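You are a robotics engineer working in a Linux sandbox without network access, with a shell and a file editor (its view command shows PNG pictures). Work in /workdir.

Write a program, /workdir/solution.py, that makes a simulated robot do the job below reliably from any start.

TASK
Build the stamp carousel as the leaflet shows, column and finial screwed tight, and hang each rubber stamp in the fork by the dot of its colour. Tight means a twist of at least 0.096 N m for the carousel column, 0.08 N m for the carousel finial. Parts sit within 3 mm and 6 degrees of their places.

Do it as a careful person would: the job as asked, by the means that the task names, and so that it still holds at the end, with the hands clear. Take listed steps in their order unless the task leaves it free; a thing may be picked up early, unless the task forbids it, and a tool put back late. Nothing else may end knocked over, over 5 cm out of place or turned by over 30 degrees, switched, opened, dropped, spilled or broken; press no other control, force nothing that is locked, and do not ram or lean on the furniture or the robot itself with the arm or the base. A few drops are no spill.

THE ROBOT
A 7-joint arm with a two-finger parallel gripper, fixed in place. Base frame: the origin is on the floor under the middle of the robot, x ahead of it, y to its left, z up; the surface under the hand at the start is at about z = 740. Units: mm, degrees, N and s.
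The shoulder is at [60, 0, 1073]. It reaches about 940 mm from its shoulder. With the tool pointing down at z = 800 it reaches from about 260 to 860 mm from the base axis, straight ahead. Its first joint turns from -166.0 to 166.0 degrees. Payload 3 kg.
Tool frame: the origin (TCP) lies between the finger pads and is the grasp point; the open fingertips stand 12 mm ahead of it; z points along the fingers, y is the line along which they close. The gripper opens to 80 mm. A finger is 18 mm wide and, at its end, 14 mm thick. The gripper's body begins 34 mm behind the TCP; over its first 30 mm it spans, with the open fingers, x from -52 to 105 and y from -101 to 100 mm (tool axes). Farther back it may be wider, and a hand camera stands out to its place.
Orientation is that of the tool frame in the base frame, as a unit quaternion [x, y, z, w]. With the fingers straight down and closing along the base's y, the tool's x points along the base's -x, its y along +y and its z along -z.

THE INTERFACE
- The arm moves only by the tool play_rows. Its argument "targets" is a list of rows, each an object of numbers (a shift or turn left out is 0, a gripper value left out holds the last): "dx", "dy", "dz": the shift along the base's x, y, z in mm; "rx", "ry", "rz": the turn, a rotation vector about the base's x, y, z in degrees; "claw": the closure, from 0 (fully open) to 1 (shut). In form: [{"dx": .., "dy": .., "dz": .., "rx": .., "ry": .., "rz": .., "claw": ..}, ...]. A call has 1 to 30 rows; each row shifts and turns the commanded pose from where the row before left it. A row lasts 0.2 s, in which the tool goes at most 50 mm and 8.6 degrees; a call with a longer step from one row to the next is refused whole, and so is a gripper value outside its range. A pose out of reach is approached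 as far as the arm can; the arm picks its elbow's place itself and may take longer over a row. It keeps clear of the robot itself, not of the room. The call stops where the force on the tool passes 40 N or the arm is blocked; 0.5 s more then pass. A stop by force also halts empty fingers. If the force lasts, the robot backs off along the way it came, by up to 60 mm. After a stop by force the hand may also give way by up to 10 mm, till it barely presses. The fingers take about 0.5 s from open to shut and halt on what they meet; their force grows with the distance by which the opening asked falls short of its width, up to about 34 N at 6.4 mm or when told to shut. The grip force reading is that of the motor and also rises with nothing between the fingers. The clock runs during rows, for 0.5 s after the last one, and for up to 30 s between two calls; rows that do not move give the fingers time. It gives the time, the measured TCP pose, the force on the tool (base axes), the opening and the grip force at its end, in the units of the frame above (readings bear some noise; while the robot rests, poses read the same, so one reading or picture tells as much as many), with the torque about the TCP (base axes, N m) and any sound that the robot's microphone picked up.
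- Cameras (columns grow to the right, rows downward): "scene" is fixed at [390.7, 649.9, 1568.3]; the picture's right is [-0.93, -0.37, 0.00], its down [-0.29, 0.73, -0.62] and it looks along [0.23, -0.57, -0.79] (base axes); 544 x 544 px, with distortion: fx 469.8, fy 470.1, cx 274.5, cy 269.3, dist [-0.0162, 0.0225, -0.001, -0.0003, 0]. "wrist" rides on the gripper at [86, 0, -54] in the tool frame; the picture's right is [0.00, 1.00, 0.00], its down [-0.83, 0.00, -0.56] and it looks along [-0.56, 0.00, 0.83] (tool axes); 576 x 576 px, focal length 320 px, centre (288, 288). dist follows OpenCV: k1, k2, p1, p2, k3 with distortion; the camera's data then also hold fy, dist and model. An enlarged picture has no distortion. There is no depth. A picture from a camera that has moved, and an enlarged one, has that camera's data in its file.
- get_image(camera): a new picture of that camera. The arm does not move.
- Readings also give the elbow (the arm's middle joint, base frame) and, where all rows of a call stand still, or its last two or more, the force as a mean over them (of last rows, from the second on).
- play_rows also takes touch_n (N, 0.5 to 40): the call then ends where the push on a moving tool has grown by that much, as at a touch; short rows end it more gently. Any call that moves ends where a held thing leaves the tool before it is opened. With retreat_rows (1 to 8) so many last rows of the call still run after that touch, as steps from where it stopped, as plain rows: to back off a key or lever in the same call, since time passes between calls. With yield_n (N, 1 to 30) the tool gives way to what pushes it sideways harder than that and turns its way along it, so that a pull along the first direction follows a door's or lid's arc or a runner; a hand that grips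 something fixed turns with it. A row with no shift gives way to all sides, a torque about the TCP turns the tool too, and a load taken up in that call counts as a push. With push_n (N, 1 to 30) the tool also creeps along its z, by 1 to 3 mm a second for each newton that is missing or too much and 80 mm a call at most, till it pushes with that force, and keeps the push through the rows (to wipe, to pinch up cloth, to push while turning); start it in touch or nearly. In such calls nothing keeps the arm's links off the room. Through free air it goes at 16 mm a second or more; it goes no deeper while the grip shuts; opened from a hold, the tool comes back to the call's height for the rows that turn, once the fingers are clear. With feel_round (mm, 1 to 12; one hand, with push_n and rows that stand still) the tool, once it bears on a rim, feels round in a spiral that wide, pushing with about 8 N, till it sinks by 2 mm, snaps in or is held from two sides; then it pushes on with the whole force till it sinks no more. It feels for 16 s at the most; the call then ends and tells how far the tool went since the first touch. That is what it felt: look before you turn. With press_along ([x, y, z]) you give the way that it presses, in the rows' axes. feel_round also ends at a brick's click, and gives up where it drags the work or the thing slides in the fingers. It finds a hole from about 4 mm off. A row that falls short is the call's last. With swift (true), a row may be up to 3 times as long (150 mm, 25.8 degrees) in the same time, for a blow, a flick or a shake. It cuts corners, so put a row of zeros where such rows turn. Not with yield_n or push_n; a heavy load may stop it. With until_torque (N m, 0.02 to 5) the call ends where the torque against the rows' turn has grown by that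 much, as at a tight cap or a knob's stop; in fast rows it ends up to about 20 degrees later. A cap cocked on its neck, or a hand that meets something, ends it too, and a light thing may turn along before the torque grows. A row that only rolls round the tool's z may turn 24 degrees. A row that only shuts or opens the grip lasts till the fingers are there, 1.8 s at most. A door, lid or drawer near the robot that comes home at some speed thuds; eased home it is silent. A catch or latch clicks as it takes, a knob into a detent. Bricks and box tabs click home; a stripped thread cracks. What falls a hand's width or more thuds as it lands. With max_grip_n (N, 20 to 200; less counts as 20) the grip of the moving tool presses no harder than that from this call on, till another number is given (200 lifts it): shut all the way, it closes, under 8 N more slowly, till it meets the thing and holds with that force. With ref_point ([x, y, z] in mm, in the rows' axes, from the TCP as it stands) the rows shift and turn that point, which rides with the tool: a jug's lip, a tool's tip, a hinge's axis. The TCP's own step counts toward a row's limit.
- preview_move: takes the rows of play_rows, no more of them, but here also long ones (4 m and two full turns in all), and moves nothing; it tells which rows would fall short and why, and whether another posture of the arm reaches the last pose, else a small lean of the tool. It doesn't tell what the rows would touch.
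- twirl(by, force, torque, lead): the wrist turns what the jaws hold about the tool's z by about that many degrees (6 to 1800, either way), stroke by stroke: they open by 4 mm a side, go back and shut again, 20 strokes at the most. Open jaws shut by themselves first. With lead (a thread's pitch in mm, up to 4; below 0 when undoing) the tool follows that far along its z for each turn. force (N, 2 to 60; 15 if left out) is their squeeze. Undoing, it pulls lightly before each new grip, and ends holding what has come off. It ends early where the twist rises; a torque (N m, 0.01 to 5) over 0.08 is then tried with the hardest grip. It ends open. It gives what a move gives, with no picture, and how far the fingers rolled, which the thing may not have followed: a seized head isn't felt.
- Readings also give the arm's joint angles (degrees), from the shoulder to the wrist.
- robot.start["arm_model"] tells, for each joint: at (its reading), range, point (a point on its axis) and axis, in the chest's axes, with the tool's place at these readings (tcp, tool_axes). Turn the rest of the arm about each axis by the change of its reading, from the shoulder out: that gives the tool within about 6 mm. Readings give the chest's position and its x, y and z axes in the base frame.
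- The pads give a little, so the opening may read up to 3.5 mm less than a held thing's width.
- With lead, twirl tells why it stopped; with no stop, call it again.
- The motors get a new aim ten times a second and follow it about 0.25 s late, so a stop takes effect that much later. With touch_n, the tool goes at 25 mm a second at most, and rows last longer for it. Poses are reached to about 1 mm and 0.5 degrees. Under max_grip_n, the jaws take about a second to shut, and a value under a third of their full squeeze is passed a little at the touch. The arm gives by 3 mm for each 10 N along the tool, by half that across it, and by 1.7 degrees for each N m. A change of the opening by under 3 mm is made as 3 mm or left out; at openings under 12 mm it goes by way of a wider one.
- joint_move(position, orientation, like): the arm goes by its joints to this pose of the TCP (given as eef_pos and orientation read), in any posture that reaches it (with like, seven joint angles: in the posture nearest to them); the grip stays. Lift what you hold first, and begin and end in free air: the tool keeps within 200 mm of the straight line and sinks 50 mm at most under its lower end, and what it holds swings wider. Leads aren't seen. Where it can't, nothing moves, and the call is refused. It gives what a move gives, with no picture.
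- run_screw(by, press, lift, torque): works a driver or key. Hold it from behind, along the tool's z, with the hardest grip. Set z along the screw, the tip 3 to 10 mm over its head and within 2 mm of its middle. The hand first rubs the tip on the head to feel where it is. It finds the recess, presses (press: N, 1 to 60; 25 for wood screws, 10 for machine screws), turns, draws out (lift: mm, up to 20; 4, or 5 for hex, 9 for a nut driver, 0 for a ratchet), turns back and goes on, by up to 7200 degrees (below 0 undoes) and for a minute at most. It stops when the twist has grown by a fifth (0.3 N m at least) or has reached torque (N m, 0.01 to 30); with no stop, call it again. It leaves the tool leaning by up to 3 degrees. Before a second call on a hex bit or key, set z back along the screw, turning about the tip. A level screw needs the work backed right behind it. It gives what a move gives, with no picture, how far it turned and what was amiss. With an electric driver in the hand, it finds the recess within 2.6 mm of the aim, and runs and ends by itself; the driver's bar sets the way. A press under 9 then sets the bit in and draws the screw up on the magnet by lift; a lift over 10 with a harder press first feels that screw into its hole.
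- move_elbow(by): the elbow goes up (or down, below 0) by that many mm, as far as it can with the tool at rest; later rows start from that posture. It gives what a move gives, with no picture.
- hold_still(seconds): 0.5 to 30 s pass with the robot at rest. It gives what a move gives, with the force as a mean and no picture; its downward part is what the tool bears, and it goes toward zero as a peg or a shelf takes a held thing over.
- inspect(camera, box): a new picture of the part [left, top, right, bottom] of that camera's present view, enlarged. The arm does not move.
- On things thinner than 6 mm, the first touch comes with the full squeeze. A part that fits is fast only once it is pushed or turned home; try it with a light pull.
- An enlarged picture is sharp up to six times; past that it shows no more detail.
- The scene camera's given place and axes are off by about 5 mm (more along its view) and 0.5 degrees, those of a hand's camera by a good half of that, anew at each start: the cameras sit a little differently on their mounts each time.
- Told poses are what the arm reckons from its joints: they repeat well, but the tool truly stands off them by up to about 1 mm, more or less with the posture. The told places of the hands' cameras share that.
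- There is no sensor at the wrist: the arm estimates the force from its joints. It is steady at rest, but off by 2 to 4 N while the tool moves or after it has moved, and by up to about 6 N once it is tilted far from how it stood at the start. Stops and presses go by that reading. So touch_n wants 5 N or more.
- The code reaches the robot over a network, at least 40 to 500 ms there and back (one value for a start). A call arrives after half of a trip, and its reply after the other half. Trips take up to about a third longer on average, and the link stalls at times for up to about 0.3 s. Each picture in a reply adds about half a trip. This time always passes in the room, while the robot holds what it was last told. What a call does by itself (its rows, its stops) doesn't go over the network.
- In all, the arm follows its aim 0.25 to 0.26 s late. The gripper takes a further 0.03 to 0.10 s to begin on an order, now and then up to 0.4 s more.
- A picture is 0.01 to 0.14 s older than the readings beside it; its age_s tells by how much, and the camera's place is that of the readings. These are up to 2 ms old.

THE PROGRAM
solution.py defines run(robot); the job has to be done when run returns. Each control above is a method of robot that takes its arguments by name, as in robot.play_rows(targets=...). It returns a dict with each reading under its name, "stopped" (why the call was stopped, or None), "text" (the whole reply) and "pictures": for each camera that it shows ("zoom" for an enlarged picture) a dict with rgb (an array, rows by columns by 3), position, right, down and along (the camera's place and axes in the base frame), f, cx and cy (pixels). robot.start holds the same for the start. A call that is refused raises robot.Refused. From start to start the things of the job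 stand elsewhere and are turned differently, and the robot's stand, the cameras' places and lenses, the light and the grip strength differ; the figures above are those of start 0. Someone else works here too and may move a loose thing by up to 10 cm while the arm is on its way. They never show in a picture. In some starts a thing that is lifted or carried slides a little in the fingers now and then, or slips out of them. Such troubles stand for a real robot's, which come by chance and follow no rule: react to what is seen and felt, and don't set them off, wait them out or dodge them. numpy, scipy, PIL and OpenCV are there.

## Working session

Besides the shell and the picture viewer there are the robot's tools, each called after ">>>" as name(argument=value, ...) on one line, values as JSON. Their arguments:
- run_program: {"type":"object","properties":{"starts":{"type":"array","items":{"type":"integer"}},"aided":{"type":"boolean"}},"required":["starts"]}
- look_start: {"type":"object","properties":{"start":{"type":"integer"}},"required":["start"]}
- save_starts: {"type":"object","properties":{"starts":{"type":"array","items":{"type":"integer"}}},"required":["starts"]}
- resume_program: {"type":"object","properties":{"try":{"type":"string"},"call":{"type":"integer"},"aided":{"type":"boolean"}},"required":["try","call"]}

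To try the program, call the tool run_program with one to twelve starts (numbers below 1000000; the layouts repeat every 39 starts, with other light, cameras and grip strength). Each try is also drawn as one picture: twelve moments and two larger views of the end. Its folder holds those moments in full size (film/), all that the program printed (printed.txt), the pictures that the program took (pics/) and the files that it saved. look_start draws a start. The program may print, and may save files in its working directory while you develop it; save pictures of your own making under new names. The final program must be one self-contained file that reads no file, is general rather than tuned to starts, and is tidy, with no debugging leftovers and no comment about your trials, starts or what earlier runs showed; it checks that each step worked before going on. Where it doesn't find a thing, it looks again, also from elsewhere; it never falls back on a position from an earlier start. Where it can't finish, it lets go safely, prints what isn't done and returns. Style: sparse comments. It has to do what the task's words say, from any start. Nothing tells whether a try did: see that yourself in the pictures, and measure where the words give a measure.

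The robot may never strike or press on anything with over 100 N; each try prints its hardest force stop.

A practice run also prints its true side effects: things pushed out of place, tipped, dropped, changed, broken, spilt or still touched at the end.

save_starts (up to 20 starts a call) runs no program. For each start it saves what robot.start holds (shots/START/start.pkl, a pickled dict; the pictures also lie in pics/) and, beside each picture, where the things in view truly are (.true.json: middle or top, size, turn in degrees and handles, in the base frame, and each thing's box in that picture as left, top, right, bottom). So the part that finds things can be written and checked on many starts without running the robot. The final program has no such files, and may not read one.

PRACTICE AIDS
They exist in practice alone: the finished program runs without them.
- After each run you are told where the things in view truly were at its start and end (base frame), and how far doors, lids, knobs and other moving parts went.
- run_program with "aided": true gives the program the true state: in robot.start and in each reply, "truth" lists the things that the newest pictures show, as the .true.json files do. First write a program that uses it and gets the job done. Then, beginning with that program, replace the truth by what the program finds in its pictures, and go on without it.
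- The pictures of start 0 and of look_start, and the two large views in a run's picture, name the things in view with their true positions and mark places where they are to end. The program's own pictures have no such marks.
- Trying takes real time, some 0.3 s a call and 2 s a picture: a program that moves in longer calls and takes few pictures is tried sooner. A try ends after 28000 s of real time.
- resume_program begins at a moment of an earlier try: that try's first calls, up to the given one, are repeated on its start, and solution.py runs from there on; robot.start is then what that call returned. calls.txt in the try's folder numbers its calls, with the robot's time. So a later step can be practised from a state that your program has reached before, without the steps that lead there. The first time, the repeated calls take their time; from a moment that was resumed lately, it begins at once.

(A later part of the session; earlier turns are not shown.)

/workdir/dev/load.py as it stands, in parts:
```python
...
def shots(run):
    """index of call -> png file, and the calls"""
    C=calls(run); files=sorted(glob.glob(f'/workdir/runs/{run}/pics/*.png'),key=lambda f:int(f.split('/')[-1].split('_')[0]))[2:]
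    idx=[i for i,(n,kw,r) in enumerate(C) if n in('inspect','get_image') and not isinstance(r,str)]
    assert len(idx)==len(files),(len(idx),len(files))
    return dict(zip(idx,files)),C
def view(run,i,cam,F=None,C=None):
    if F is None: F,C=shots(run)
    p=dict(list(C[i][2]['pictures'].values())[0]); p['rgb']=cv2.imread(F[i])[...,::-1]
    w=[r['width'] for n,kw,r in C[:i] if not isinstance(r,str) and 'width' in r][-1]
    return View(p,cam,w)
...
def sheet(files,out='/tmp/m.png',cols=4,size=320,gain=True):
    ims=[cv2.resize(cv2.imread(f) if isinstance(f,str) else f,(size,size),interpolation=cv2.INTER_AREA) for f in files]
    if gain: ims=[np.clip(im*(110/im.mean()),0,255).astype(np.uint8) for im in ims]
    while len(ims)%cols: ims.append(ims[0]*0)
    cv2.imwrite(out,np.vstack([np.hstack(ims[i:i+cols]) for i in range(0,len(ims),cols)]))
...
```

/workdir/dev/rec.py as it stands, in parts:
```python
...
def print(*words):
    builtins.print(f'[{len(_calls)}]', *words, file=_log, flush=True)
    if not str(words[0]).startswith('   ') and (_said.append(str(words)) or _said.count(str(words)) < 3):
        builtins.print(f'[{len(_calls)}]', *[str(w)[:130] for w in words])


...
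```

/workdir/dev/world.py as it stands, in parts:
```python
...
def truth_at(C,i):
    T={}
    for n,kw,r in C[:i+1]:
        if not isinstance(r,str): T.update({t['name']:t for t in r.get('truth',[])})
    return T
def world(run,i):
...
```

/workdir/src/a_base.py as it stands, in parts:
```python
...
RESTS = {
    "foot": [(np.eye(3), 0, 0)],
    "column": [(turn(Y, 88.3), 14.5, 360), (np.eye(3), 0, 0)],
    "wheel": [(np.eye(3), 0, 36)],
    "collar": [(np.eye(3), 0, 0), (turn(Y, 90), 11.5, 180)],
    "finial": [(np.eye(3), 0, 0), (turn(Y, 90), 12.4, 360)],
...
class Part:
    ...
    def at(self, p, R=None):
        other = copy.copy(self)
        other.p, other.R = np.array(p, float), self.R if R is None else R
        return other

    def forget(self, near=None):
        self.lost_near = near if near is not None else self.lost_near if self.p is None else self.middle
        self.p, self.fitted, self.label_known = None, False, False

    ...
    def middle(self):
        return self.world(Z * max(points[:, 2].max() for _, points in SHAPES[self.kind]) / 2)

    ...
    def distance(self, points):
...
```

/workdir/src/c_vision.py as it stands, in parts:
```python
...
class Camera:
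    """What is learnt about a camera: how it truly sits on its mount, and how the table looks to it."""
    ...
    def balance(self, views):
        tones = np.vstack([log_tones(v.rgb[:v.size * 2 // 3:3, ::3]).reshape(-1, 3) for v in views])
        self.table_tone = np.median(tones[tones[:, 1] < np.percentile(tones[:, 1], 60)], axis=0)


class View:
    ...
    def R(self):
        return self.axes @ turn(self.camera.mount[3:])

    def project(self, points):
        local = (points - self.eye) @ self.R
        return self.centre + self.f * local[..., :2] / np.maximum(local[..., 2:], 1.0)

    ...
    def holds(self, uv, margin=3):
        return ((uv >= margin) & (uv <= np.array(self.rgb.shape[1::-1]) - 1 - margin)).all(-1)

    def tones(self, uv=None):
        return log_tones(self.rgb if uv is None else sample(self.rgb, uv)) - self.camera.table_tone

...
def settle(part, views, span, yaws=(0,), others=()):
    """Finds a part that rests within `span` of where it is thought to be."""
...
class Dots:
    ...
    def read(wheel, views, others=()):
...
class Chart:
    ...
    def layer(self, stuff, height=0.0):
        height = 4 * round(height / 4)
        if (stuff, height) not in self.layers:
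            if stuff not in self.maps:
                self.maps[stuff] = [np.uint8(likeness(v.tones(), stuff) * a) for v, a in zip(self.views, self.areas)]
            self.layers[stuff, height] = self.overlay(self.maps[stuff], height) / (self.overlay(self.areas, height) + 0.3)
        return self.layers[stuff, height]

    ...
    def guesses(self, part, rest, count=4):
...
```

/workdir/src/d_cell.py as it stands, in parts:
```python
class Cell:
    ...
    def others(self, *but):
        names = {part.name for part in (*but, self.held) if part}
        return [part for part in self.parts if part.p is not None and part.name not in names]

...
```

>>> run_program(starts=[38,16,18,21,22,23], aided=true)

```text
start 38: the program ran to its end; ended at 2342 s after 1049 calls; force stops 0; side effects: none; picture: runs/022_start38/film.png
truly, at the start (base frame, mm): carousel wheel middle [313.0, 783.0, 755.0], turned -58.0 degrees; brass collar middle [494.0, 716.0, 744.0], turned 147.0 degrees; red rubber stamp middle [705.0, 259.0, 776.0], turned -67.0 degrees; orange rubber stamp middle [689.0, 497.0, 776.0], turned -15.0 degrees; yellow rubber stamp middle [621.0, 470.0, 776.0], turned 106.0 degrees; green rubber stamp middle [577.0, 269.0, 776.0], turned -42.0 degrees; blue rubber stamp middle [679.0, 401.0, 776.0], turned 103.0 degrees; purple rubber stamp middle [625.0, 311.0, 776.0], turned -79.0 degrees; pink rubber stamp middle [527.0, 112.0, 776.0], turned 4.0 degrees; brown rubber stamp middle [662.0, 175.0, 776.0], turned -26.0 degrees; black rubber stamp middle [766.0, 350.0, 776.0], turned 24.0 degrees; white rubber stamp middle [438.0, 232.0, 776.0], turned -152.0 degrees; carousel column middle [358.0, 412.0, 757.0], turned 55.0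 degrees; carousel finial middle [200.0, 538.0, 755.0], turned 147.0 degrees; carousel foot middle [502.0, 502.0, 761.0], turned -45.0 degrees
truly, at the end (base frame, mm): carousel wheel middle [503.0, 502.0, 883.0], turned 30.0 degrees; brass collar middle [450.0, 722.0, 751.0], turned 20.0 degrees; red rubber stamp middle [705.0, 259.0, 776.0], turned -67.0 degrees; orange rubber stamp middle [689.0, 497.0, 776.0], turned -15.0 degrees; yellow rubber stamp middle [274.0, 338.0, 776.0], turned -110.0 degrees; green rubber stamp middle [577.0, 269.0, 776.0], turned -42.0 degrees; blue rubber stamp middle [679.0, 401.0, 776.0], turned 103.0 degrees; purple rubber stamp middle [625.0, 311.0, 776.0], turned -79.0 degrees; pink rubber stamp middle [527.0, 112.0, 776.0], turned 4.0 degrees; brown rubber stamp middle [662.0, 175.0, 776.0], turned -26.0 degrees; black rubber stamp middle [766.0, 350.0, 776.0], turned 24.0 degrees; white rubber stamp middle [438.0, 232.0, 776.0], turned -152.0 degrees; carousel column middle [503.0, 502.0, 844.0], turned 172.0 degrees; carousel finial middle [200.0, 538.0, 755.0], turned 147.0 degrees; carousel foot middle [503.0, 502.0, 761.0], turned -45.0 degrees
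[236] DROP collar [440. 716. 860.] r 223
[237] Trying again: the collar slipped out of the fingers
[368] Trying again: the collar did not stay on the stand
[465] Trying again: the collar did not stay on the stand
[1048] Not done: black stamp, blue stamp, brown stamp, collar, finial, green stamp, orange stamp, pink stamp, purple stamp, red stamp, wh
[1049] V col 844/305 whe 883/305 col 751/310 fin 755/0
[1049] V r 213.3..596.4 z 776..776 yaw -141..170 tilt 0 forks 7.7 8.7 7.2 9.0 8.4 8.1 7.7 8.4 8.7 8.2
[1049] cpu 628 calls 1049

start 16: the program ran to its end; ended at 1772 s after 1141 calls; force stops 0; side effects: none; picture: runs/022_start16/film.png
truly, at the start (base frame, mm): carousel wheel middle [698.0, 440.0, 755.0], turned 27.0 degrees; brass collar middle [716.0, 257.0, 744.0], turned -90.0 degrees; red rubber stamp middle [678.0, -213.0, 776.0], turned -97.0 degrees; orange rubber stamp middle [740.0, -179.0, 776.0], turned -110.0 degrees; yellow rubber stamp middle [532.0, -10.0, 776.0], turned -66.0 degrees; green rubber stamp middle [570.0, -85.0, 776.0], turned -178.0 degrees; blue rubber stamp middle [756.0, -5.0, 776.0], turned -175.0 degrees; purple rubber stamp middle [688.0, -89.0, 776.0], turned -4.0 degrees; pink rubber stamp middle [576.0, -318.0, 776.0], turned 125.0 degrees; brown rubber stamp middle [661.0, -379.0, 776.0], turned -76.0 degrees; black rubber stamp middle [782.0, -238.0, 776.0], turned 157.0 degrees; white rubber stamp middle [540.0, -153.0, 776.0], turned 160.0 degrees; carousel column middle [590.0, 165.0, 757.0], turned 148.0 degrees; carousel finial middle [523.0, 269.0, 755.0], turned 5.0 degrees; carousel foot middle [710.0, 100.0, 761.0], turned -90.0 degrees
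truly, at the end (base frame, mm): carousel wheel middle [727.0, 339.0, 760.0], turned 18.0 degrees; brass collar middle [716.0, 255.0, 745.0], turned -91.0 degrees; red rubber stamp middle [678.0, -213.0, 776.0], turned -97.0 degrees; orange rubber stamp middle [740.0, -179.0, 776.0], turned -110.0 degrees; yellow rubber stamp middle [532.0, -10.0, 776.0], turned -66.0 degrees; green rubber stamp middle [570.0, -85.0, 776.0], turned -178.0 degrees; blue rubber stamp middle [427.0, 158.0, 776.0], turned -35.0 degrees; purple rubber stamp middle [688.0, -89.0, 776.0], turned -4.0 degrees; pink rubber stamp middle [576.0, -318.0, 776.0], turned 125.0 degrees; brown rubber stamp middle [661.0, -379.0, 776.0], turned -76.0 degrees; black rubber stamp middle [782.0, -238.0, 776.0], turned 157.0 degrees; white rubber stamp middle [540.0, -153.0, 776.0], turned 160.0 degrees; carousel column middle [709.0, 100.0, 844.0], turned -46.0 degrees; carousel finial middle [523.0, 269.0, 755.0], turned 5.0 degrees; carousel foot middle [709.0, 100.0, 761.0], turned -90.0 degrees
[216] DROP wheel [728. 326. 946.] r 226
[217] Trying again: the wheel slipped out of the fingers
[371] Trying again: the fingers did not close on the wheel
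[572] Trying again: the wheel cannot be got at
[595] Trying again: the fingers did not close on the wheel
[796] Trying again: the wheel cannot be got at
[1140] Not done: black stamp, blue stamp, brown stamp, collar, finial, green stamp, orange stamp, pink stamp, purple stamp, red stamp, wh
[1141] V col 844/251 whe 760/216 col 745/194 fin 755/0
[1141] V r 146.8..662.5 z 776..776 yaw -136..174 tilt 0 forks 7.1 7.8 7.1 7.7 7.5 7.3 7.1 7.7 5.9 7.2
[1141] cpu 139 calls 1141

start 18: the program ran to its end; ended at 2160 s after 1184 calls; force stops 0; side effects: none; picture: runs/022_start18/film.png
truly, at the start (base frame, mm): carousel wheel middle [677.0, 539.0, 755.0], turned -93.0 degrees; brass collar middle [430.0, 272.0, 744.0], turned -52.0 degrees; red rubber stamp middle [547.0, -27.0, 776.0], turned -81.0 degrees; orange rubber stamp middle [645.0, 37.0, 776.0], turned -119.0 degrees; yellow rubber stamp middle [448.0, -44.0, 776.0], turned -168.0 degrees; green rubber stamp middle [605.0, -21.0, 776.0], turned -97.0 degrees; blue rubber stamp middle [759.0, 58.0, 776.0], turned -93.0 degrees; purple rubber stamp middle [779.0, -108.0, 776.0], turned -134.0 degrees; pink rubber stamp middle [453.0, -171.0, 776.0], turned -168.0 degrees; brown rubber stamp middle [596.0, -212.0, 776.0], turned 28.0 degrees; black rubber stamp middle [656.0, -103.0, 776.0], turned -125.0 degrees; white rubber stamp middle [553.0, -120.0, 776.0], turned 157.0 degrees; carousel column middle [644.0, 357.0, 757.0], turned 35.0 degrees; carousel finial middle [497.0, 546.0, 755.0], turned -168.0 degrees; carousel foot middle [660.0, 200.0, 761.0], turned -90.0 degrees
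truly, at the end (base frame, mm): carousel wheel middle [661.0, 201.0, 883.0], turned 57.0 degrees; brass collar middle [661.0, 201.0, 903.0], turned -17.0 degrees; red rubber stamp middle [731.0, 157.0, 861.0], turned 58.0 degrees; orange rubber stamp middle [743.0, 206.0, 861.0], turned 94.0 degrees; yellow rubber stamp middle [724.0, 254.0, 861.0], turned 130.0 degrees; green rubber stamp middle [681.0, 280.0, 861.0], turned 165.0 degrees; blue rubber stamp middle [632.0, 277.0, 861.0], turned -160.0 degrees; purple rubber stamp middle [592.0, 245.0, 861.0], turned -123.0 degrees; pink rubber stamp middle [579.0, 196.0, 861.0], turned -88.0 degrees; brown rubber stamp middle [597.0, 149.0, 861.0], turned -50.0 degrees; black rubber stamp middle [641.0, 122.0, 861.0], turned -15.0 degrees; white rubber stamp middle [691.0, 125.0, 861.0], turned 22.0 degrees; carousel column middle [660.0, 200.0, 843.0], turned -69.0 degrees; carousel finial middle [660.0, 200.0, 923.0], turned 57.0 degrees; carousel foot middle [660.0, 200.0, 761.0], turned -90.0 degrees
[69] DROP column [599. 178. 977.] r 66
[70] Trying again: the column slipped out of the fingers
[395] DROP black stamp [628. -48. 903.] r 250
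[396] Trying again: the black stamp slipped out of the fingers
[464] DROP black stamp [449. 180. 872.] r 213
[465] Trying again: the black stamp slipped out of the fingers
[690] Trying again: the wheel is not where it was
[844] SOUND heard thud
[844] Trying again: the blue stamp slipped out of the fingers
[877] Trying again: the fingers did not close on the blue stamp
[1039] SKEW purple stamp -15 0.0
[1183] The carousel is built and all stamps hang.
[1184] V col 843/0 whe 883/1 col 903/1 fin 923/0
[1184] V r 80.3..83.7 z 861..861 yaw -1..1 tilt 0 forks 6.5 5.5 9.5 8.5 7.5 4.5 3.5 2.5 1.5 0.5
[1184] cpu 102 calls 1184

start 21: the program ran to its end; ended at 450 s after 249 calls; force stops 0; side effects: none; picture: runs/022_start21/film.png
truly, at the start (base frame, mm): carousel wheel middle [672.0, 419.0, 755.0], turned 69.0 degrees; brass collar middle [394.0, 388.0, 744.0], turned -129.0 degrees; red rubber stamp middle [717.0, -337.0, 776.0], turned 169.0 degrees; orange rubber stamp middle [699.0, -62.0, 776.0], turned 73.0 degrees; yellow rubber stamp middle [458.0, -38.0, 776.0], turned -130.0 degrees; green rubber stamp middle [568.0, -220.0, 776.0], turned 135.0 degrees; blue rubber stamp middle [651.0, -174.0, 776.0], turned -136.0 degrees; purple rubber stamp middle [712.0, -184.0, 776.0], turned -62.0 degrees; pink rubber stamp middle [404.0, -252.0, 776.0], turned -103.0 degrees; brown rubber stamp middle [679.0, -391.0, 776.0], turned 175.0 degrees; black rubber stamp middle [597.0, -287.0, 776.0], turned 9.0 degrees; white rubber stamp middle [557.0, -65.0, 776.0], turned 115.0 degrees; carousel column middle [408.0, 182.0, 757.0], turned -158.0 degrees; carousel finial middle [397.0, 271.0, 755.0], turned 97.0 degrees; carousel foot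 middle [610.0, 100.0, 761.0], turned -90.0 degrees
truly, at the end (base frame, mm): carousel wheel middle [672.0, 419.0, 755.0], turned 69.0 degrees; brass collar middle [394.0, 388.0, 744.0], turned -129.0 degrees; red rubber stamp middle [717.0, -337.0, 776.0], turned 169.0 degrees; orange rubber stamp middle [699.0, -62.0, 776.0], turned 73.0 degrees; yellow rubber stamp middle [458.0, -38.0, 776.0], turned -130.0 degrees; green rubber stamp middle [568.0, -220.0, 776.0], turned 135.0 degrees; blue rubber stamp middle [651.0, -174.0, 776.0], turned -136.0 degrees; purple rubber stamp middle [712.0, -184.0, 776.0], turned -62.0 degrees; pink rubber stamp middle [404.0, -252.0, 776.0], turned -103.0 degrees; brown rubber stamp middle [679.0, -391.0, 776.0], turned 175.0 degrees; black rubber stamp middle [597.0, -287.0, 776.0], turned 9.0 degrees; white rubber stamp middle [557.0, -65.0, 776.0], turned 115.0 degrees; carousel column middle [635.0, 96.0, 847.0], turned -16.0 degrees; carousel finial middle [397.0, 271.0, 755.0], turned 97.0 degrees; carousel foot middle [610.0, 100.0, 761.0], turned -90.0 degrees
[70] DROP column [628. 100. 908.] r 16
[71] Trying again: the column slipped out of the fingers
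[96] Trying again: the fingers did not close on the column
[121] Trying again: the fingers did not close on the column
[247] Not done: black stamp, blue stamp, brown stamp, collar, column, finial, green stamp, orange stamp, pink stamp, purple stamp, red s
[248] V col 847/295 whe 755/312 col 744/117 fin 755/0
[248] V r 315.0..719.6 z 776..776 yaw -166..152 tilt 0 forks 6.3 6.1 5.9 6.8 6.4 6.2 5.6 6.5 6.4 6.1
[248] cpu 91 calls 248

start 22: the program ran to its end; ended at 2158 s after 926 calls; force stops 0; side effects: none; picture: runs/022_start22/film.png
truly, at the start (base frame, mm): carousel wheel middle [689.0, 382.0, 755.0], turned -7.0 degrees; brass collar middle [507.0, 144.0, 744.0], turned -29.0 degrees; red rubber stamp middle [495.0, -120.0, 776.0], turned -119.0 degrees; orange rubber stamp middle [662.0, -184.0, 776.0], turned 177.0 degrees; yellow rubber stamp middle [617.0, -39.0, 776.0], turned -152.0 degrees; green rubber stamp middle [712.0, -6.0, 776.0], turned -38.0 degrees; blue rubber stamp middle [754.0, -57.0, 776.0], turned -6.0 degrees; purple rubber stamp middle [669.0, -126.0, 776.0], turned 25.0 degrees; pink rubber stamp middle [378.0, -277.0, 776.0], turned 49.0 degrees; brown rubber stamp middle [578.0, -288.0, 776.0], turned 33.0 degrees; black rubber stamp middle [512.0, -293.0, 776.0], turned -104.0 degrees; white rubber stamp middle [466.0, -51.0, 776.0], turned 69.0 degrees; carousel column middle [406.0, 201.0, 757.0], turned -88.0 degrees; carousel finial middle [540.0, 239.0, 755.0], turned 33.0 degrees; carousel foot middle [610.0, 100.0, 761.0], turned -90.0 degrees
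truly, at the end (base frame, mm): carousel wheel middle [610.0, 99.0, 883.0], turned -6.0 degrees; brass collar middle [441.0, 232.0, 751.0], turned 17.0 degrees; red rubber stamp middle [495.0, -120.0, 776.0], turned -119.0 degrees; orange rubber stamp middle [662.0, -184.0, 776.0], turned 177.0 degrees; yellow rubber stamp middle [714.0, -299.0, 776.0], turned -70.0 degrees; green rubber stamp middle [764.0, -147.0, 776.0], turned -30.0 degrees; blue rubber stamp middle [754.0, -57.0, 776.0], turned -6.0 degrees; purple rubber stamp middle [669.0, -126.0, 776.0], turned 25.0 degrees; pink rubber stamp middle [378.0, -277.0, 776.0], turned 49.0 degrees; brown rubber stamp middle [578.0, -288.0, 776.0], turned 33.0 degrees; black rubber stamp middle [512.0, -293.0, 776.0], turned -104.0 degrees; white rubber stamp middle [466.0, -51.0, 776.0], turned 69.0 degrees; carousel column middle [610.0, 100.0, 843.0], turned 1.0 degrees; carousel finial middle [540.0, 239.0, 755.0], turned 33.0 degrees; carousel foot middle [610.0, 100.0, 761.0], turned -90.0 degrees
[193] DROP collar [507. 145. 829.] r 113
[194] Trying again: the collar slipped out of the fingers
[317] DROP collar [610. 100. 956.] r 1
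[319] Trying again: the collar slipped out of the fingers
[347] Trying again: the collar did not stay on the stand
[443] Trying again: the collar did not stay on the stand
[924] Not done: black stamp, blue stamp, brown stamp, collar, finial, green stamp, orange stamp, pink stamp, purple stamp, red stamp, wh
[925] V col 843/156 whe 883/157 col 751/99 fin 755/0
[925] V r 299.3..565.4 z 776..776 yaw -112..161 tilt 0 forks 7.3 7.6 8.2 8.1 7.5 7.8 7.2 8.2 8.7 8.5
[925] cpu 485 calls 925

start 23: the program ran to its end; ended at 2257 s after 1069 calls; force stops 0; side effects: none; picture: runs/022_start23/film.png
truly, at the start (base frame, mm): carousel wheel middle [719.0, 467.0, 755.0], turned 114.0 degrees; brass collar middle [455.0, 478.0, 744.0], turned 21.0 degrees; red rubber stamp middle [575.0, -113.0, 776.0], turned 80.0 degrees; orange rubber stamp middle [684.0, -134.0, 776.0], turned 49.0 degrees; yellow rubber stamp middle [467.0, 98.0, 776.0], turned 71.0 degrees; green rubber stamp middle [609.0, 36.0, 776.0], turned -121.0 degrees; blue rubber stamp middle [693.0, 80.0, 776.0], turned -59.0 degrees; purple rubber stamp middle [820.0, 71.0, 776.0], turned -132.0 degrees; pink rubber stamp middle [393.0, -118.0, 776.0], turned -10.0 degrees; brown rubber stamp middle [564.0, -239.0, 776.0], turned 41.0 degrees; black rubber stamp middle [717.0, -222.0, 776.0], turned 102.0 degrees; white rubber stamp middle [658.0, -83.0, 776.0], turned -175.0 degrees; carousel column middle [476.0, 225.0, 757.0], turned 158.0 degrees; carousel finial middle [475.0, 329.0, 755.0], turned 9.0 degrees; carousel foot middle [660.0, 200.0, 761.0], turned -90.0 degrees
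truly, at the end (base frame, mm): carousel wheel middle [660.0, 200.0, 883.0], turned -161.0 degrees; brass collar middle [660.0, 200.0, 903.0], turned 19.0 degrees; red rubber stamp middle [633.0, 276.0, 861.0], turned -160.0 degrees; orange rubber stamp middle [593.0, 246.0, 861.0], turned -125.0 degrees; yellow rubber stamp middle [579.0, 198.0, 861.0], turned -90.0 degrees; green rubber stamp middle [595.0, 150.0, 861.0], turned -52.0 degrees; blue rubber stamp middle [637.0, 122.0, 861.0], turned -17.0 degrees; purple rubber stamp middle [688.0, 122.0, 861.0], turned 19.0 degrees; pink rubber stamp middle [727.0, 154.0, 861.0], turned 56.0 degrees; brown rubber stamp middle [742.0, 202.0, 861.0], turned 89.0 degrees; black rubber stamp middle [726.0, 250.0, 861.0], turned 128.0 degrees; white rubber stamp middle [684.0, 278.0, 861.0], turned 164.0 degrees; carousel column middle [660.0, 200.0, 843.0], turned -24.0 degrees; carousel finial middle [660.0, 200.0, 923.0], turned 61.0 degrees; carousel foot middle [660.0, 200.0, 761.0], turned -90.0 degrees
[60] Trying again: the column slipped out of the fingers
[202] Trying again: the wheel slipped out of the fingers
[408] DROP white stamp [658. -83. 901.] r 283
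[409] Trying again: the white stamp slipped out of the fingers
[799] SKEW brown stamp -3 0.0
[1067] The carousel is built and all stamps hang.
[1068] V col 843/0 whe 883/0 col 903/0 fin 923/0
[1068] V r 80.7..82.9 z 861..861 yaw -2..1 tilt 0 forks 6.5 5.5 9.5 8.5 7.5 4.5 3.5 2.5 1.5 0.5
[1068] cpu 70 calls 1068
```

```bash
cd /workdir && awk '/^\[(2[3-9][0-9]|[3-4][0-9][0-9])\]/' runs/022_start38/log.txt | cut -c1-160 | grep -v propped | head -60; tail -5 runs/022_start38/log.txt | cut -c1-200; grep -c "" runs/022_start38/log.txt
```

```text
[234]    grasp collar 0 0.92 [ 0.81 -0.46 -0.23] [-0.   -0.7  -0.35]
[234]    park collar [112.6  678.28 740.13] [-0.08 -0.07  0.99]
[236]    refused joint_move injected
[236] DROP collar [440. 716. 860.] r 223
[237] Trying again: the collar slipped out of the fingers
[247]    locate collar None [0.01 0.01 1.  ]
[274]    locate collar None [0.01 0.01 1.  ]
[298]    locate collar None [0.01 0.01 1.  ]
[307]    look column 0.82 [502.93 502.13 767.5 ] [-0.13  0.02  0.59] [-0. -0.  1.]
[310]    fetch wheel [313.39 782.61 738.91] [-0.  0.  1.] Grip(spin=-60, lean=-12, slant=0)
[315]    refind wheel 0.93 0.82 [313.34 782.3  738.91] [-0.04 -0.31  0.  ]
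[319]    refind wheel 0.91 0.8 [312.78 782.17 738.91] [-0.57 -0.13  0.  ]
[324]    grasp wheel 0 0.9 [ 0.22 -0.09 -0.  ] [-0.3  -0.14 -0.08]
[329]    grasp wheel 0 0.91 [ 0.    0.42 -0.06] [-0.18 -0.11  0.05]
[332]    grasp wheel 0 0.92 [-0.07  0.19 -0.62] [0.   0.01 0.03]
[337]    grasp wheel 0 0.85 [ 0.14 -0.16 -0.06] [-0.03 -0.02  0.04]
[337]    mount wheel [  0.04  -0.12 -50.01] [-0.5  0.1 -3.4] 
[350]    look wheel 0.88 [503.01 502.05 867.48] [ 0.09 -0.08 -0.01] [-0.  0.  1.]
[350]    == collar at 767.9
[359]    look collar 0.46 [502.86 498.   895.78] [-0.15 -4.05 -0.63] [ 0.02 -0.05  1.  ]
[368]    look collar 0.44 [503.03 498.06 895.97] [ 0.01 -3.99 -0.44] [-0.   -0.05  1.  ]
[368] Trying again: the collar did not stay on the stand
[377]    locate collar None [0. 0. 1.]
[377]    locate collar None [0. 0. 1.]
[395]    locate collar None [0. 0. 1.]
[395]    locate collar None [0. 0. 1.]
[423]    locate collar None [0. 0. 1.]
[423]    locate collar None [0. 0. 1.]
[447]    locate collar None [0. 0. 1.]
[447]    locate collar None [0. 0. 1.]
[456]    look collar 0.42 [502.86 497.85 895.76] [-0.15 -4.21 -0.65] [ 0.02 -0.05  1.  ]
[465]    look collar 0.47 [502.95 498.06 895.78] [-0.07 -3.99 -0.63] [ 0.01 -0.06  1.  ]
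[465] Trying again: the collar did not stay on the stand
[474]    locate collar None [0. 0. 1.]
[474]    locate collar None [0. 0. 1.]
[492]    locate collar None [0. 0. 1.]
[492]    locate collar None [0. 0. 1.]
[1048] Not done: black stamp, blue stamp, brown stamp, collar, finial, green stamp, orange stamp, pink stamp, purple stamp, red stamp, white stamp, yellow stamp
[1049] V col 844/305 whe 883/305 col 751/310 fin 755/0
[1049] V r 213.3..596.4 z 776..776 yaw -141..170 tilt 0 forks 7.7 8.7 7.2 9.0 8.4 8.1 7.7 8.4 8.7 8.2
[1049]    radii [387.66 596.41 213.25 490.72 576.95 587.55 537.03 481.82 498.21 463.13] [ 170.13  -47.63 -130.3  -100.21 -128.08  -77.84  -33.51 -140.89   28.96  -96.49]
[1049] cpu 628 calls 1049
327
```

```bash
cd /workdir && awk '/^\[(19[0-9]|2[0-9][0-9]|[3-4][0-9][0-9])\]/' runs/022_start22/log.txt | cut -c1-160 | grep -v propped | head -70
```

```text
[191]    refind collar 0.86 0.91 [507.68 144.17 740.77] [ 0.13 -0.68  0.  ]
[193] DROP collar [507. 145. 829.] r 113
[194] Trying again: the collar slipped out of the fingers
[205]    locate collar [507.41 145.89 740.77] [0. 0. 1.]
[214]    look column 0.85 [610.2  100.2  768.76] [-0.07 -0.14 -0.01] [-0. -0.  1.]
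[217]    relay collar Grip(spin=45, lean=0, slant=0)
[222]    refind collar 0.92 0.94 [507.64 145.61 740.77] [ 0.24 -0.27  0.  ]
[226]    refind collar 0.86 0.92 [507.62 145.34 740.77] [-0.02 -0.28 -0.  ]
[231]    grasp collar 0 0.88 [ 0.18  0.03 -0.04] [-0.02  0.19 -0.07]
[231]    park collar [364.49 259.49 740.77] [ 0. -0.  1.]
[236]    grasp collar 0 0.88 [ 0.55  0.22 -0.24] [ 0.01 -0.04 -0.03]
[246]    fetch wheel [689.31 382.48 740.77] [-0. -0.  1.] Grip(spin=30, lean=0, slant=0)
[251]    refind wheel 0.96 0.97 [689.37 382.52 740.77] [0.06 0.04 0.  ]
[255]    refind wheel 0.94 0.88 [689.54 381.98 740.77] [ 0.16 -0.54  0.  ]
[260]    grasp wheel 0 0.95 [0.06 0.37 0.08] [-0.    0.04 -2.82]
[260]    via [756.77 217.82 740.77] 879.7716218665703
[266]    grasp wheel 0 0.95 [-0.17 -0.47  0.2 ] [-0.03 -0.07 -0.11]
[269]    grasp wheel 0 0.96 [-0.02 -0.01 -0.11] [-0.01  0.    0.02]
[274]    grasp wheel 0 0.88 [ 0.    0.   -0.48] [-0.02 -0.08 -0.01]
[274]    mount wheel [  0.29  -0.37 -50.09] [ 0.8 -2.6 -2.4] 
[287]    look wheel 0.96 [610.62  99.8  869.04] [ 0.42 -0.4  -0.24] [-0. -0.  1.]
[287]    == collar at 645.1
[296]    look wheel 0.96 [610.48  99.75 869.  ] [-0.13 -0.04 -0.04] [-0.  0.  1.]
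[299]    fetch collar [364.49 259.49 740.77] [ 0. -0.  1.] Grip(spin=45, lean=0, slant=0)
[304]    refind collar 0.9 0.95 [364.62 259.81 740.77] [0.14 0.33 0.  ]
[308]    refind collar 0.86 0.95 [364.72 259.95 740.77] [ 0.1   0.14 -0.  ]
[313]    grasp collar 0 0.83 [-0.09 -0.09  0.41] [-0.04  0.29  0.06]
[315]    refused joint_move injected
[317] DROP collar [610. 100. 956.] r 1
[319] Trying again: the collar slipped out of the fingers
[329]    look wheel 0.98 [610.53  99.98 868.97] [ 0.05  0.23 -0.03] [-0.  0.  1.]
[338]    look collar 0.37 [614.69  99.52 897.35] [ 4.16 -0.46 -0.92] [ 0.06 -0.03  1.  ]
[347]    look collar 0.27 [616.03  97.8  898.21] [ 5.5  -2.18 -0.07] [0.1  0.06 0.99]
[347] Trying again: the collar did not stay on the stand
[356]    locate collar None [0. 0. 1.]
[356]    locate collar None [0. 0. 1.]
[374]    locate collar None [0. 0. 1.]
[374]    locate collar None [0. 0. 1.]
[398]    locate collar None [0. 0. 1.]
[398]    locate collar None [0. 0. 1.]
[425]    locate collar None [0. 0. 1.]
[425]    locate collar None [0. 0. 1.]
[434]    look collar 0.41 [614.58 100.05 897.39] [ 4.05  0.06 -0.88] [ 0.06 -0.01  1.  ]
[443]    look collar 0.27 [616.02  97.82 898.23] [ 5.48 -2.16 -0.04] [0.1  0.04 0.99]
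[443] Trying again: the collar did not stay on the stand
[452]    locate collar None [0. 0. 1.]
[452]    locate collar None [0. 0. 1.]
[470]    locate collar None [0. 0. 1.]
[470]    locate collar None [0. 0. 1.]
[494]    locate collar None [0. 0. 1.]
[494]    locate collar None [0. 0. 1.]
```

```bash
cd /workdir && export OMP_NUM_THREADS=1 && cat dev/world.py && cat > /tmp/t1.py <<'E'
exec(open('/workdir/dev/world.py').read())
import sys
for run,a,b in (('022_start38',238,275),('022_start22',348,399)):
    F,C=shots(run)
    T=truth_at(C,b) if 'truth_at' in globals() else None
    t=T['brass collar']; print(t)
    c=np.array(t['centre'])
    ims=[]
    cam=Camera()
    for i in F:
        if a<=i<=b:
            v=view(run,i,cam,F,C); uv=v.project(c)
            if v.holds(uv,30) and (c-v.eye)@v.R[:,2]>0:
                u,w=uv.astype(int); ims.append(cv2.resize(v.rgb[w-30:w+30,u-30:u+30,::-1],(200,200),interpolation=cv2.INTER_CUBIC))
    globals().setdefault('ALL',[]).extend(ims[:6]+[ims[0]*0+1]*(6-len(ims[:6])))
sheet(ALL,cols=6,size=200)
E
python3 /tmp/t1.py
```

```text
"""Job object set up from the truth of an aided run at a call."""
exec(open('/workdir/dev/load.py').read())
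for f in ('d_cell','e_handle','f_job'): exec(open(f'/workdir/src/{f}.py').read())
def truth_at(C,i):
    T={}
    for n,kw,r in C[:i+1]:
        if not isinstance(r,str): T.update({t['name']:t for t in r.get('truth',[])})
    return T
def world(run,i):
    C=calls(run); T=truth_at(C,i)
    class Rb:
        start=C[0][2]
        class Refused(Exception): pass
    job=Job(Rb()); job.hand.note([r for n,kw,r in C[:i+1] if not isinstance(r,str) and 'eef_pos' in r][-1])
    pics=C[0][2]['pictures']; vs=[View(pics['scene'],Camera()),View(pics['wrist'],job.camera,80)]
    for v in vs: v.camera.balance([v])
    job.top=Chart(vs,740,(-500,-1100),(1300,1100)).top()
    for part in job.parts:
        t=next((t for k,t in T.items() if (part.colour+' rubber' if part.colour else part.kind) in k),None)
        if t is None: continue
        part.R=turn(Z,t['yaw']); c=np.array(t['centre'],float)
        if part.kind=='leaflet': part.R=turn(Z,t['yaw']+90); 
        part.p=np.zeros(3); part.p=c-part.middle
        if part.kind=='leaflet':
            part.R=max((turn(Z,t['yaw']+k*90) for k in range(4)),key=lambda R:R[:,0]@(c-job.arm.base)); part.p=flat(c)-100*part.R[:,0]+740*Z
        part.fitted=part.kind not in('leaflet','foot') and c[2]>835
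    return job,T
{'name': 'brass collar', 'centre': [450.0, 722.0, 751.0], 'size': [22.0, 22.0, 9.0], 'yaw': 20.0, 'tilt': 90, 'foot_top_z': [740.0, 762.0]}
{'name': 'brass collar', 'centre': [441.0, 232.0, 751.0], 'size': [22.0, 22.0, 9.0], 'yaw': 17.0, 'tilt': 90, 'foot_top_z': [735.0, 767.0]}
```

View /tmp/m.png

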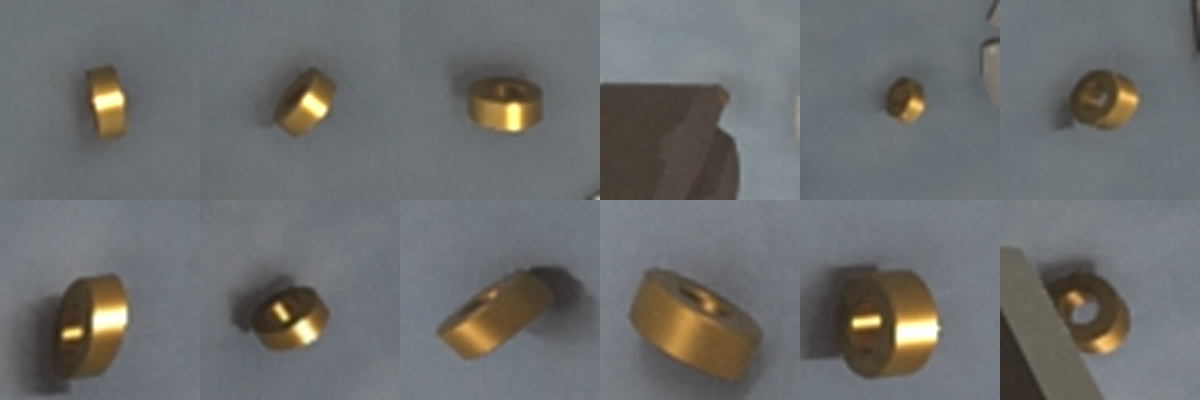

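```bash
cd /workdir && export OMP_NUM_THREADS=1 && cat dev/replay.py | head -60; cat > /tmp/t2.py <<'E'
exec(open('/workdir/dev/world.py').read())
for run,a,b in (('022_start38',238,247),('022_start22',348,375)):
    F,C=shots(run); job,T=world(run,b)
    first=[view(run,i,job.camera,F,C) for i in F if i<25]; job.camera.balance(first)
    views=[view(run,i,job.camera,F,C) for i in F if a<=i<=b]
    c=np.array(T['brass collar']['centre']); job.collar.forget()
    chart=job.chart(views,740,job.top)
    for rest in RESTS['collar']:
        for score,g in chart.guesses(job.collar,rest):
            t=g.at(g.p); r=settle(t,views,9,{0:(0,),180:range(-75,91,15)}[rest[2]],job.others())
            print(run,rest[2],round(score,2),g.middle-c,np.round(r,2),t.middle-c,t.R[:,2])
E
python3 /tmp/t2.py
```

```text
exec(open('/workdir/dev/load.py').read())
class Diverged(BaseException): pass
class Replay:
    class Refused(Exception): pass
    def __init__(self,run,stop=10**9):
        self.F,self.C=shots(run); self.start=self.C[0][2]; self.i=0; self.stop=stop
    def __getattr__(self,name):
        def call(**kw):
            self.i+=1
            if self.i>=min(len(self.C),self.stop): raise Diverged('end')
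            n,k,r=self.C[self.i]
            if (n in('inspect','get_image'))!=(name in('inspect','get_image')) or (n not in('inspect','get_image') and n!=name): raise Diverged(f'{self.i} {n} {name}')
            if isinstance(r,str): raise self.Refused(r)
            if self.i in self.F:
                p=dict(list(r['pictures'].values())[0]); p['rgb']=cv2.imread(self.F[self.i])[...,::-1]
                r=dict(r,pictures={'zoom':p,'wrist':p})
            return r
        return call
def old(run):
    g={}; exec(open(f'/workdir/runs/{run}/solution.py').read(),g); return g
022_start38 0 0.49 [ 232.   -310.     -6.85] [0.38 0.54] [ 235.35 -314.82   -6.85] [0. 0. 1.]
022_start38 0 0.44 [-584.     95.     -6.85] [0.07 0.78] [-579.26   91.2    -6.85] [ 0. -0.  1.]
022_start38 0 0.43 [ 178.   -403.     -6.85] [0.43 0.57] [ 179.73 -406.46   -6.85] [0. 0. 1.]
022_start38 0 0.43 [ 229.   -223.     -6.85] [0.21 0.27] [ 234.6  -224.32   -6.85] [ 0. -0.  1.]
022_start38 180 0.5 [ 229.07 -220.07    0.5 ] [0. 0.] [ 238.11 -225.65    0.5 ] [-0.97  0.26 -0.  ]
022_start38 180 0.49 [ 229.07 -310.07    0.5 ] [0.5  0.52] [ 225.73 -309.35    0.49] [-0.87  0.48 -0.  ]
022_start38 180 0.44 [ 229.   -338.85    0.5 ] [0. 0.] [ 227.5  -329.85    0.5 ] [0.87 0.5  0.  ]
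022_start38 180 0.44 [-583.93   94.93    0.5 ] [0.19 0.79] [-585.54   97.39    0.53] [-0.89  0.45  0.  ]
022_start22 0 0.35 [ 313.   -639.     -6.85] [0.23 0.13] [ 311.35 -635.32   -6.85] [-0. -0.  1.]
022_start22 0 0.26 [ 316.   -375.     -6.85] [0.44 0.7 ] [ 314.63 -372.46   -6.85] [-0.  0.  1.]
022_start22 0 0.26 [  73.   -522.     -6.85] [0. 0.] [  71.09 -529.71   -6.85] [0. 0. 1.]
022_start22 0 0.23 [  34.   -276.     -6.85] [0.45 0.27] [  36.75 -276.     -6.85] [0. 0. 1.]
022_start22 180 0.3 [  30.93 -273.07    0.5 ] [0.36 0.51] [  31.81 -270.33    0.36] [ 0.53  0.85 -0.  ]
022_start22 180 0.28 [ 313.07 -630.07    0.5 ] [0.37 0.15] [ 307.41 -621.39    0.51] [-0.79  0.62 -0.  ]
022_start22 180 0.28 [ 683.15 -135.      0.5 ] [0. 0.] [ 674.15 -144.      0.5 ] [ 0.26 -0.97  0.  ]
022_start22 180 0.25 [ 234.93 -351.07    0.5 ] [0.42 0.55] [ 238.2  -351.4     0.75] [-0.56  0.83  0.  ]
```

```bash
cd /workdir && export OMP_NUM_THREADS=1 && cat > /tmp/t2.py <<'E'
exec(open('/workdir/dev/world.py').read())
for run,a,b in (('022_start38',238,247),('022_start22',348,375)):
    F,C=shots(run); job,T=world(run,b)
    first=[view(run,i,job.camera,F,C) for i in F if i<25]; job.camera.balance(first)
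    views=[view(run,i,job.camera,F,C) for i in F if a<=i<=b]
    c=np.array(T['brass collar']['centre']); job.collar.forget()
    chart=job.chart(views,740,job.top)
    col,row=((c[:2]-chart.low)/3).round().astype(int)
    for h in (12,20):
        print(run,h); print((chart.layer('brass',h)[row-4:row+5,col-4:col+5]*100).astype(int))
    for v in views[:5]:
        uv=v.project(c)
        if v.holds(uv,20):
            pts=v.project(c+np.array(list(itertools.product((-3,0,3),repeat=3))))
            t=v.tones(pts); print(np.percentile(t,[10,50,90],axis=0).T.ravel())
    for s,g in chart.guesses(job.collar,RESTS['collar'][1],count=14): print(round(s,2),g.middle-c,round(min(o.distance(g.middle[None])[0] for o in job.others()),1))
E
python3 /tmp/t2.py
```

```text
022_start38 12
[[ 0  0  0  0  0  0  0  0  0]
 [ 0  0  0  0  0  0  0  0  0]
 [ 0  6  2  2  3  0  0  0  0]
 [12 66 51 18 18  6  0  0  0]
 [33 71 56 26 31 34 15  1  0]
 [ 9 76 35 28 84 89 74 30  0]
 [ 0 33 11 50 87 89 82 22  0]
 [ 0  0 11 42 55 64 45  1  0]
 [ 0  0  0  0  0  0  0  0  0]]
022_start38 20
[[ 0  0  0  0  0  0  0  0  0]
 [ 4  3  1  1  4  0  0  0  0]
 [32 74 34  1 13  4  0  0  0]
 [51 84  7 50 34  4  1  0  0]
 [51 73  3 74 89 87 50  0  0]
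 [ 0 29 13 85 89 88 48  0  0]
 [ 0  0 12 38 65 77  7  0  0]
 [ 0  0  0  0  0  0  0  0  0]
 [ 0  0  0  0  0  0  0  0  0]]
[-0.29  0.43  0.7   0.42  0.68  1.02  0.11  0.15  0.23]
[-0.91 -0.15  0.67  0.5   0.76  0.95  0.05  0.14  0.18]
[-0.67 -0.05  0.5   0.69  0.82  0.99  0.06  0.17  0.23]
0.5 [ 229.07 -220.07    0.5 ] -2.0
0.49 [ 229.07 -310.07    0.5 ] -2.0
0.44 [ 229.   -338.85    0.5 ] -1.6
0.44 [-583.93   94.93    0.5 ] 344.3
0.43 [-2.   -2.85  0.5 ] 46.0
0.4 [ 178.07 -400.07    0.5 ] -2.0
0.4 [-550.93   79.93    0.5 ] 310.5
0.39 [ 325.   -365.85    0.5 ] -2.0
0.31 [472.07 -55.07   0.5 ] -4.7
0.31 [ 218.15 -325.      0.5 ] 2.5
0.29 [ 215.15 -217.      0.5 ] 6.1
0.26 [ 164.15 -397.      0.5 ] -1.0
022_start22 12
[[ 7  0  0  1  0  0  0  0  0]
 [13 17 24 15 18 22 13  0  0]
 [15 25 32 32 28 24 28 15  1]
 [15 17 34 58 38 35 37 24  4]
 [ 0  1 27 45 54 28 39 20  6]
 [ 0  0  3 50 31 10 26 24 14]
 [ 0  0 11 17 20  4 18 32 30]
 [ 0  0  6 14  1  0 17 29 25]
 [ 0  0  0 12  0  7 15 21  6]]
022_start22 20
[[ 0  5  5  1  4  5  4  8  0]
 [ 0  7 23 28 12  3  6 16  5]
 [ 0 26 42 60 47 28 13  9  6]
 [ 3 27 44 61 49 30 29 33 16]
 [ 0 12 15 56 61 36 46 47 18]
 [ 0  0  0 22 45 18 46 58 32]
 [ 0  0  0  0 12  3 22 27 21]
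 [ 0  0  0  0  0  0 11 12  2]
 [ 0  0  0  0  0  0  0  0  0]]
[-0.56 -0.17  0.83  0.21  0.8   1.    0.05  0.15  0.2 ]
[-0.73 -0.64 -0.44  0.43  0.63  0.81  0.03  0.08  0.15]
[-0.48 -0.39 -0.27  0.51  0.73  0.81  0.06  0.09  0.11]
[-0.54 -0.31 -0.12  0.08  0.68  0.94 -0.02  0.07  0.14]
0.3 [  30.93 -273.07    0.5 ] -2.0
0.28 [ 313.07 -630.07    0.5 ] 87.8
0.28 [ 683.15 -135.      0.5 ] 89.4
0.25 [ 234.93 -351.07    0.5 ] -2.0
0.25 [ 4.07 -3.07  0.5 ] 83.0
0.25 [ 311.15 -372.      0.5 ] -2.0
0.24 [ 217.07 -528.07    0.5 ] 42.8
0.24 [  72.93 -522.07    0.5 ] -2.5
0.24 [628.   -28.85   0.5 ] 41.8
0.24 [  67.   -349.85    0.5 ] 1.3
0.22 [  53.15 -339.      0.5 ] -2.0
0.22 [ 215.15 -363.      0.5 ] -2.0
0.22 [ 241.   -523.85    0.5 ] 18.6
0.22 [ 210.93 -558.07    0.5 ] 58.6
```

```bash
cd /workdir && awk '/^\[(2[1-9][0-9]|3[0-9][0-9])\]/' runs/022_start16/log.txt | cut -c1-150 | head -50; echo ....; awk '/^\[([7-9][0-9]|1[0-5][0-9])\]/' runs/022_start21/log.txt | cut -c1-150 | head -40; head -3 runs/022_start21/calls.txt | cut -c1-200
```

```text
[214]    grasp wheel 0 0.89 [-0.13 -0.2   0.48] [-0.    0.21  0.31]
[216]    refused joint_move injected
[216] DROP wheel [728. 326. 946.] r 226
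[217] Trying again: the wheel slipped out of the fingers
[227]    astray collar 0.17004532592241153 0.036498559832019564
[227]    locate wheel [728.88 339.6  740.78] [-0.  0.  1.]
[227]    propped collar 0.53 -0.12 0 [785.44 339.69 737.16] [0.03 0.11 0.99] 0.0
[227]    propped collar 0.47 -0.12 0.0 [ 646.46 -118.86  749.97] [-0.13 -0.77  0.62] 0.0
[227]    propped collar 0.35 -0.12 0.0 [ 646.88 -121.72  750.55] [-0.23 -0.81  0.55] 0.0
[227]    propped collar 0.35 -0.12 0.0 [693.16 -78.41 755.52] [0.2  0.34 0.92] 0.0
[227]    locate collar None [0. 0. 1.]
[248]    propped collar 0.58 -0.12 0 [785.49 339.14 736.87] [0.03 0.21 0.98] 0.0
[248]    propped collar 0.52 -0.06 0.09 [ 775.87 -233.22  750.25] [-0.65  0.42  0.63] 0.0
[248]    propped collar 0.5 0.12 0.35 [673.17 -85.5  752.97] [ 0.92 -0.23 -0.31] 0.0
[248]    propped collar 0.5 0.17 0.43 [532.88   4.52 769.75] [-0.93 -0.3   0.2 ] 0.0
[248]    locate collar None [0. 0. 1.]
[272]    propped collar 0.58 -0.12 0 [785.49 339.14 736.87] [0.03 0.21 0.98] 0.0
[272]    propped collar 0.51 -0.05 0.04 [ 775.39 -232.2   752.09] [-0.87  0.41  0.28] 0.0
[272]    propped collar 0.5 0.1 0.23 [681.87 -87.06 750.67] [-0.85  0.21  0.48] 0.0
[272]    propped collar 0.5 0.09 0.24 [ 658.68 -370.62  751.52] [-0.35  0.75  0.56] 0.0
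[272]    locate collar None [0. 0. 1.]
[281]    look column 0.71 [710.06 100.17 768.99] [0.04 0.03 0.21] [ 0. -0.  1.]
[284]    fetch wheel [728.88 339.6  740.78] [-0.  0.  1.] Grip(spin=45, lean=0, slant=0)
[289]    refind wheel 0.3 0.94 [728.91 337.25 740.78] [ 0.04 -2.35  0.  ]
[300]    locate wheel [728.78 339.47 740.78] [-0.  0.  1.]
[303]    fetch wheel [728.78 339.47 740.78] [-0.  0.  1.] Grip(spin=60, lean=0, slant=0)
[308]    refind wheel 0.3 0.94 [730.01 337.33 740.78] [ 1.23 -2.13  0.  ]
[319]    locate wheel [728.84 339.51 740.78] [-0.  0.  1.]
[322]    fetch wheel [728.84 339.51 740.78] [-0.  0.  1.] Grip(spin=75, lean=0, slant=0)
[327]    refind wheel 0.37 0.94 [730.02 338.47 740.78] [ 1.19 -1.04  0.  ]
[338]    locate wheel [728.77 339.37 740.78] [-0.  0.  1.]
[341]    fetch wheel [728.77 339.37 740.78] [-0.  0.  1.] Grip(spin=90, lean=0, slant=0)
[346]    refind wheel 0.34 0.9 [730.1  338.62 740.78] [ 1.33 -0.75  0.  ]
[357]    locate wheel [728.8  339.44 740.78] [-0.  0.  1.]
[360]    fetch wheel [728.8  339.44 740.78] [-0.  0.  1.] Grip(spin=105, lean=0, slant=0)
[365]    refind wheel 0.43 0.9 [729.8  339.6  740.78] [1.   0.16 0.  ]
[369]    refind wheel 0.24 0.81 [731.11 340.48 740.78] [1.31 0.88 0.  ]
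[371] Trying again: the fingers did not close on the wheel
[382]    look column 0.81 [710.14 100.11 768.91] [ 0.08 -0.05  0.13] [-0. -0.  1.]
[385]    fetch wheel [729.8  339.6  740.78] [-0.  0.  1.] Grip(spin=120, lean=0, slant=0)
[390]    refind wheel 0.36 0.92 [730.77 339.95 740.78] [0.97 0.34 0.  ]
....
[70] DROP column [628. 100. 908.] r 16
[71] Trying again: the column slipped out of the fingers
[81]    propped column 0.68 0.15 0.49 [610.23 104.32 754.23] [ 0.07 -0.06  1.  ] 0.0
[81]    propped column 0.64 0.81 0.87 [610.57 100.   775.76] [0.34 0.04 0.94] 0.0
[81]    propped column 0.55 0.04 0.51 [695.32 109.71 793.67] [-0.97 -0.02 -0.22] 0.81
[81]    propped column 0.54 0.04 0.42 [691.52 127.94 793.67] [-0.94 -0.23 -0.25] 0.81
[81]    locate column [610.57 100.   775.76] [0.34 0.04 0.94]
[90]    look column 0.62 [610.02 100.46 776.29] [-0.55  0.46  0.53] [0.34 0.04 0.94]
[96] Trying again: the fingers did not close on the column
[106]    propped column 0.69 0.13 0.47 [608.8  103.41 759.32] [ 0.02 -0.01  1.  ] 0.0
[106]    propped column 0.61 0.8 0.88 [610.25  99.88 776.33] [0.31 0.02 0.95] 0.0
[106]    propped column 0.57 0.06 0.46 [688.41 118.19 826.81] [-0.85 -0.16 -0.51] 0.8
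[106]    propped column 0.52 0.05 0.41 [693.54 125.82 780.38] [-0.96 -0.2  -0.19] 0.8
[106]    locate column [610.25  99.88 776.33] [0.31 0.02 0.95]
[115]    look column 0.63 [610.51 100.09 776.27] [ 0.27  0.2  -0.06] [0.31 0.02 0.95]
[121] Trying again: the fingers did not close on the column
[131]    propped column 0.68 0.14 0.48 [609.48 103.71 756.29] [ 0.02 -0.01  1.  ] 0.0
[131]    propped column 0.64 0.8 0.88 [610.54 100.05 775.91] [0.32 0.01 0.95] 0.0
[131]    propped column 0.56 0.07 0.51 [688.12 108.99 838.01] [-0.84 -0.09 -0.54] 0.8
[131]    propped column 0.55 0.04 0.44 [696.79  97.65 777.71] [-0.98  0.01 -0.18] 0.8
[131]    locate column [610.54 100.05 775.91] [0.32 0.01 0.95]
[140]    look column 0.66 [610.37 100.54 776.22] [-0.17  0.49  0.31] [0.32 0.   0.95]
[146] Trying again: the fingers did not close on the column
[156]    propped column 0.67 0.17 0.55 [613.53  98.78 766.31] [-0.02  0.01  1.  ] 0.0
[156]    propped column 0.6 0.79 0.88 [610.38  99.83 776.23] [ 0.32 -0.01  0.95] 0.0
[156]    propped column 0.53 -0.12 0 [724.13  86.07 795.87] [-0.88  0.17 -0.45] 0.79
[156]    propped column 0.52 0.03 0.4 [694.81 117.35 791.36] [-0.96 -0.09 -0.27] 0.79
[156]    locate column [610.38  99.83 776.23] [ 0.32 -0.01  0.95]
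1 2.5 s joint_move
2 3.5 s hold_still
3 3.6 s get_image
```

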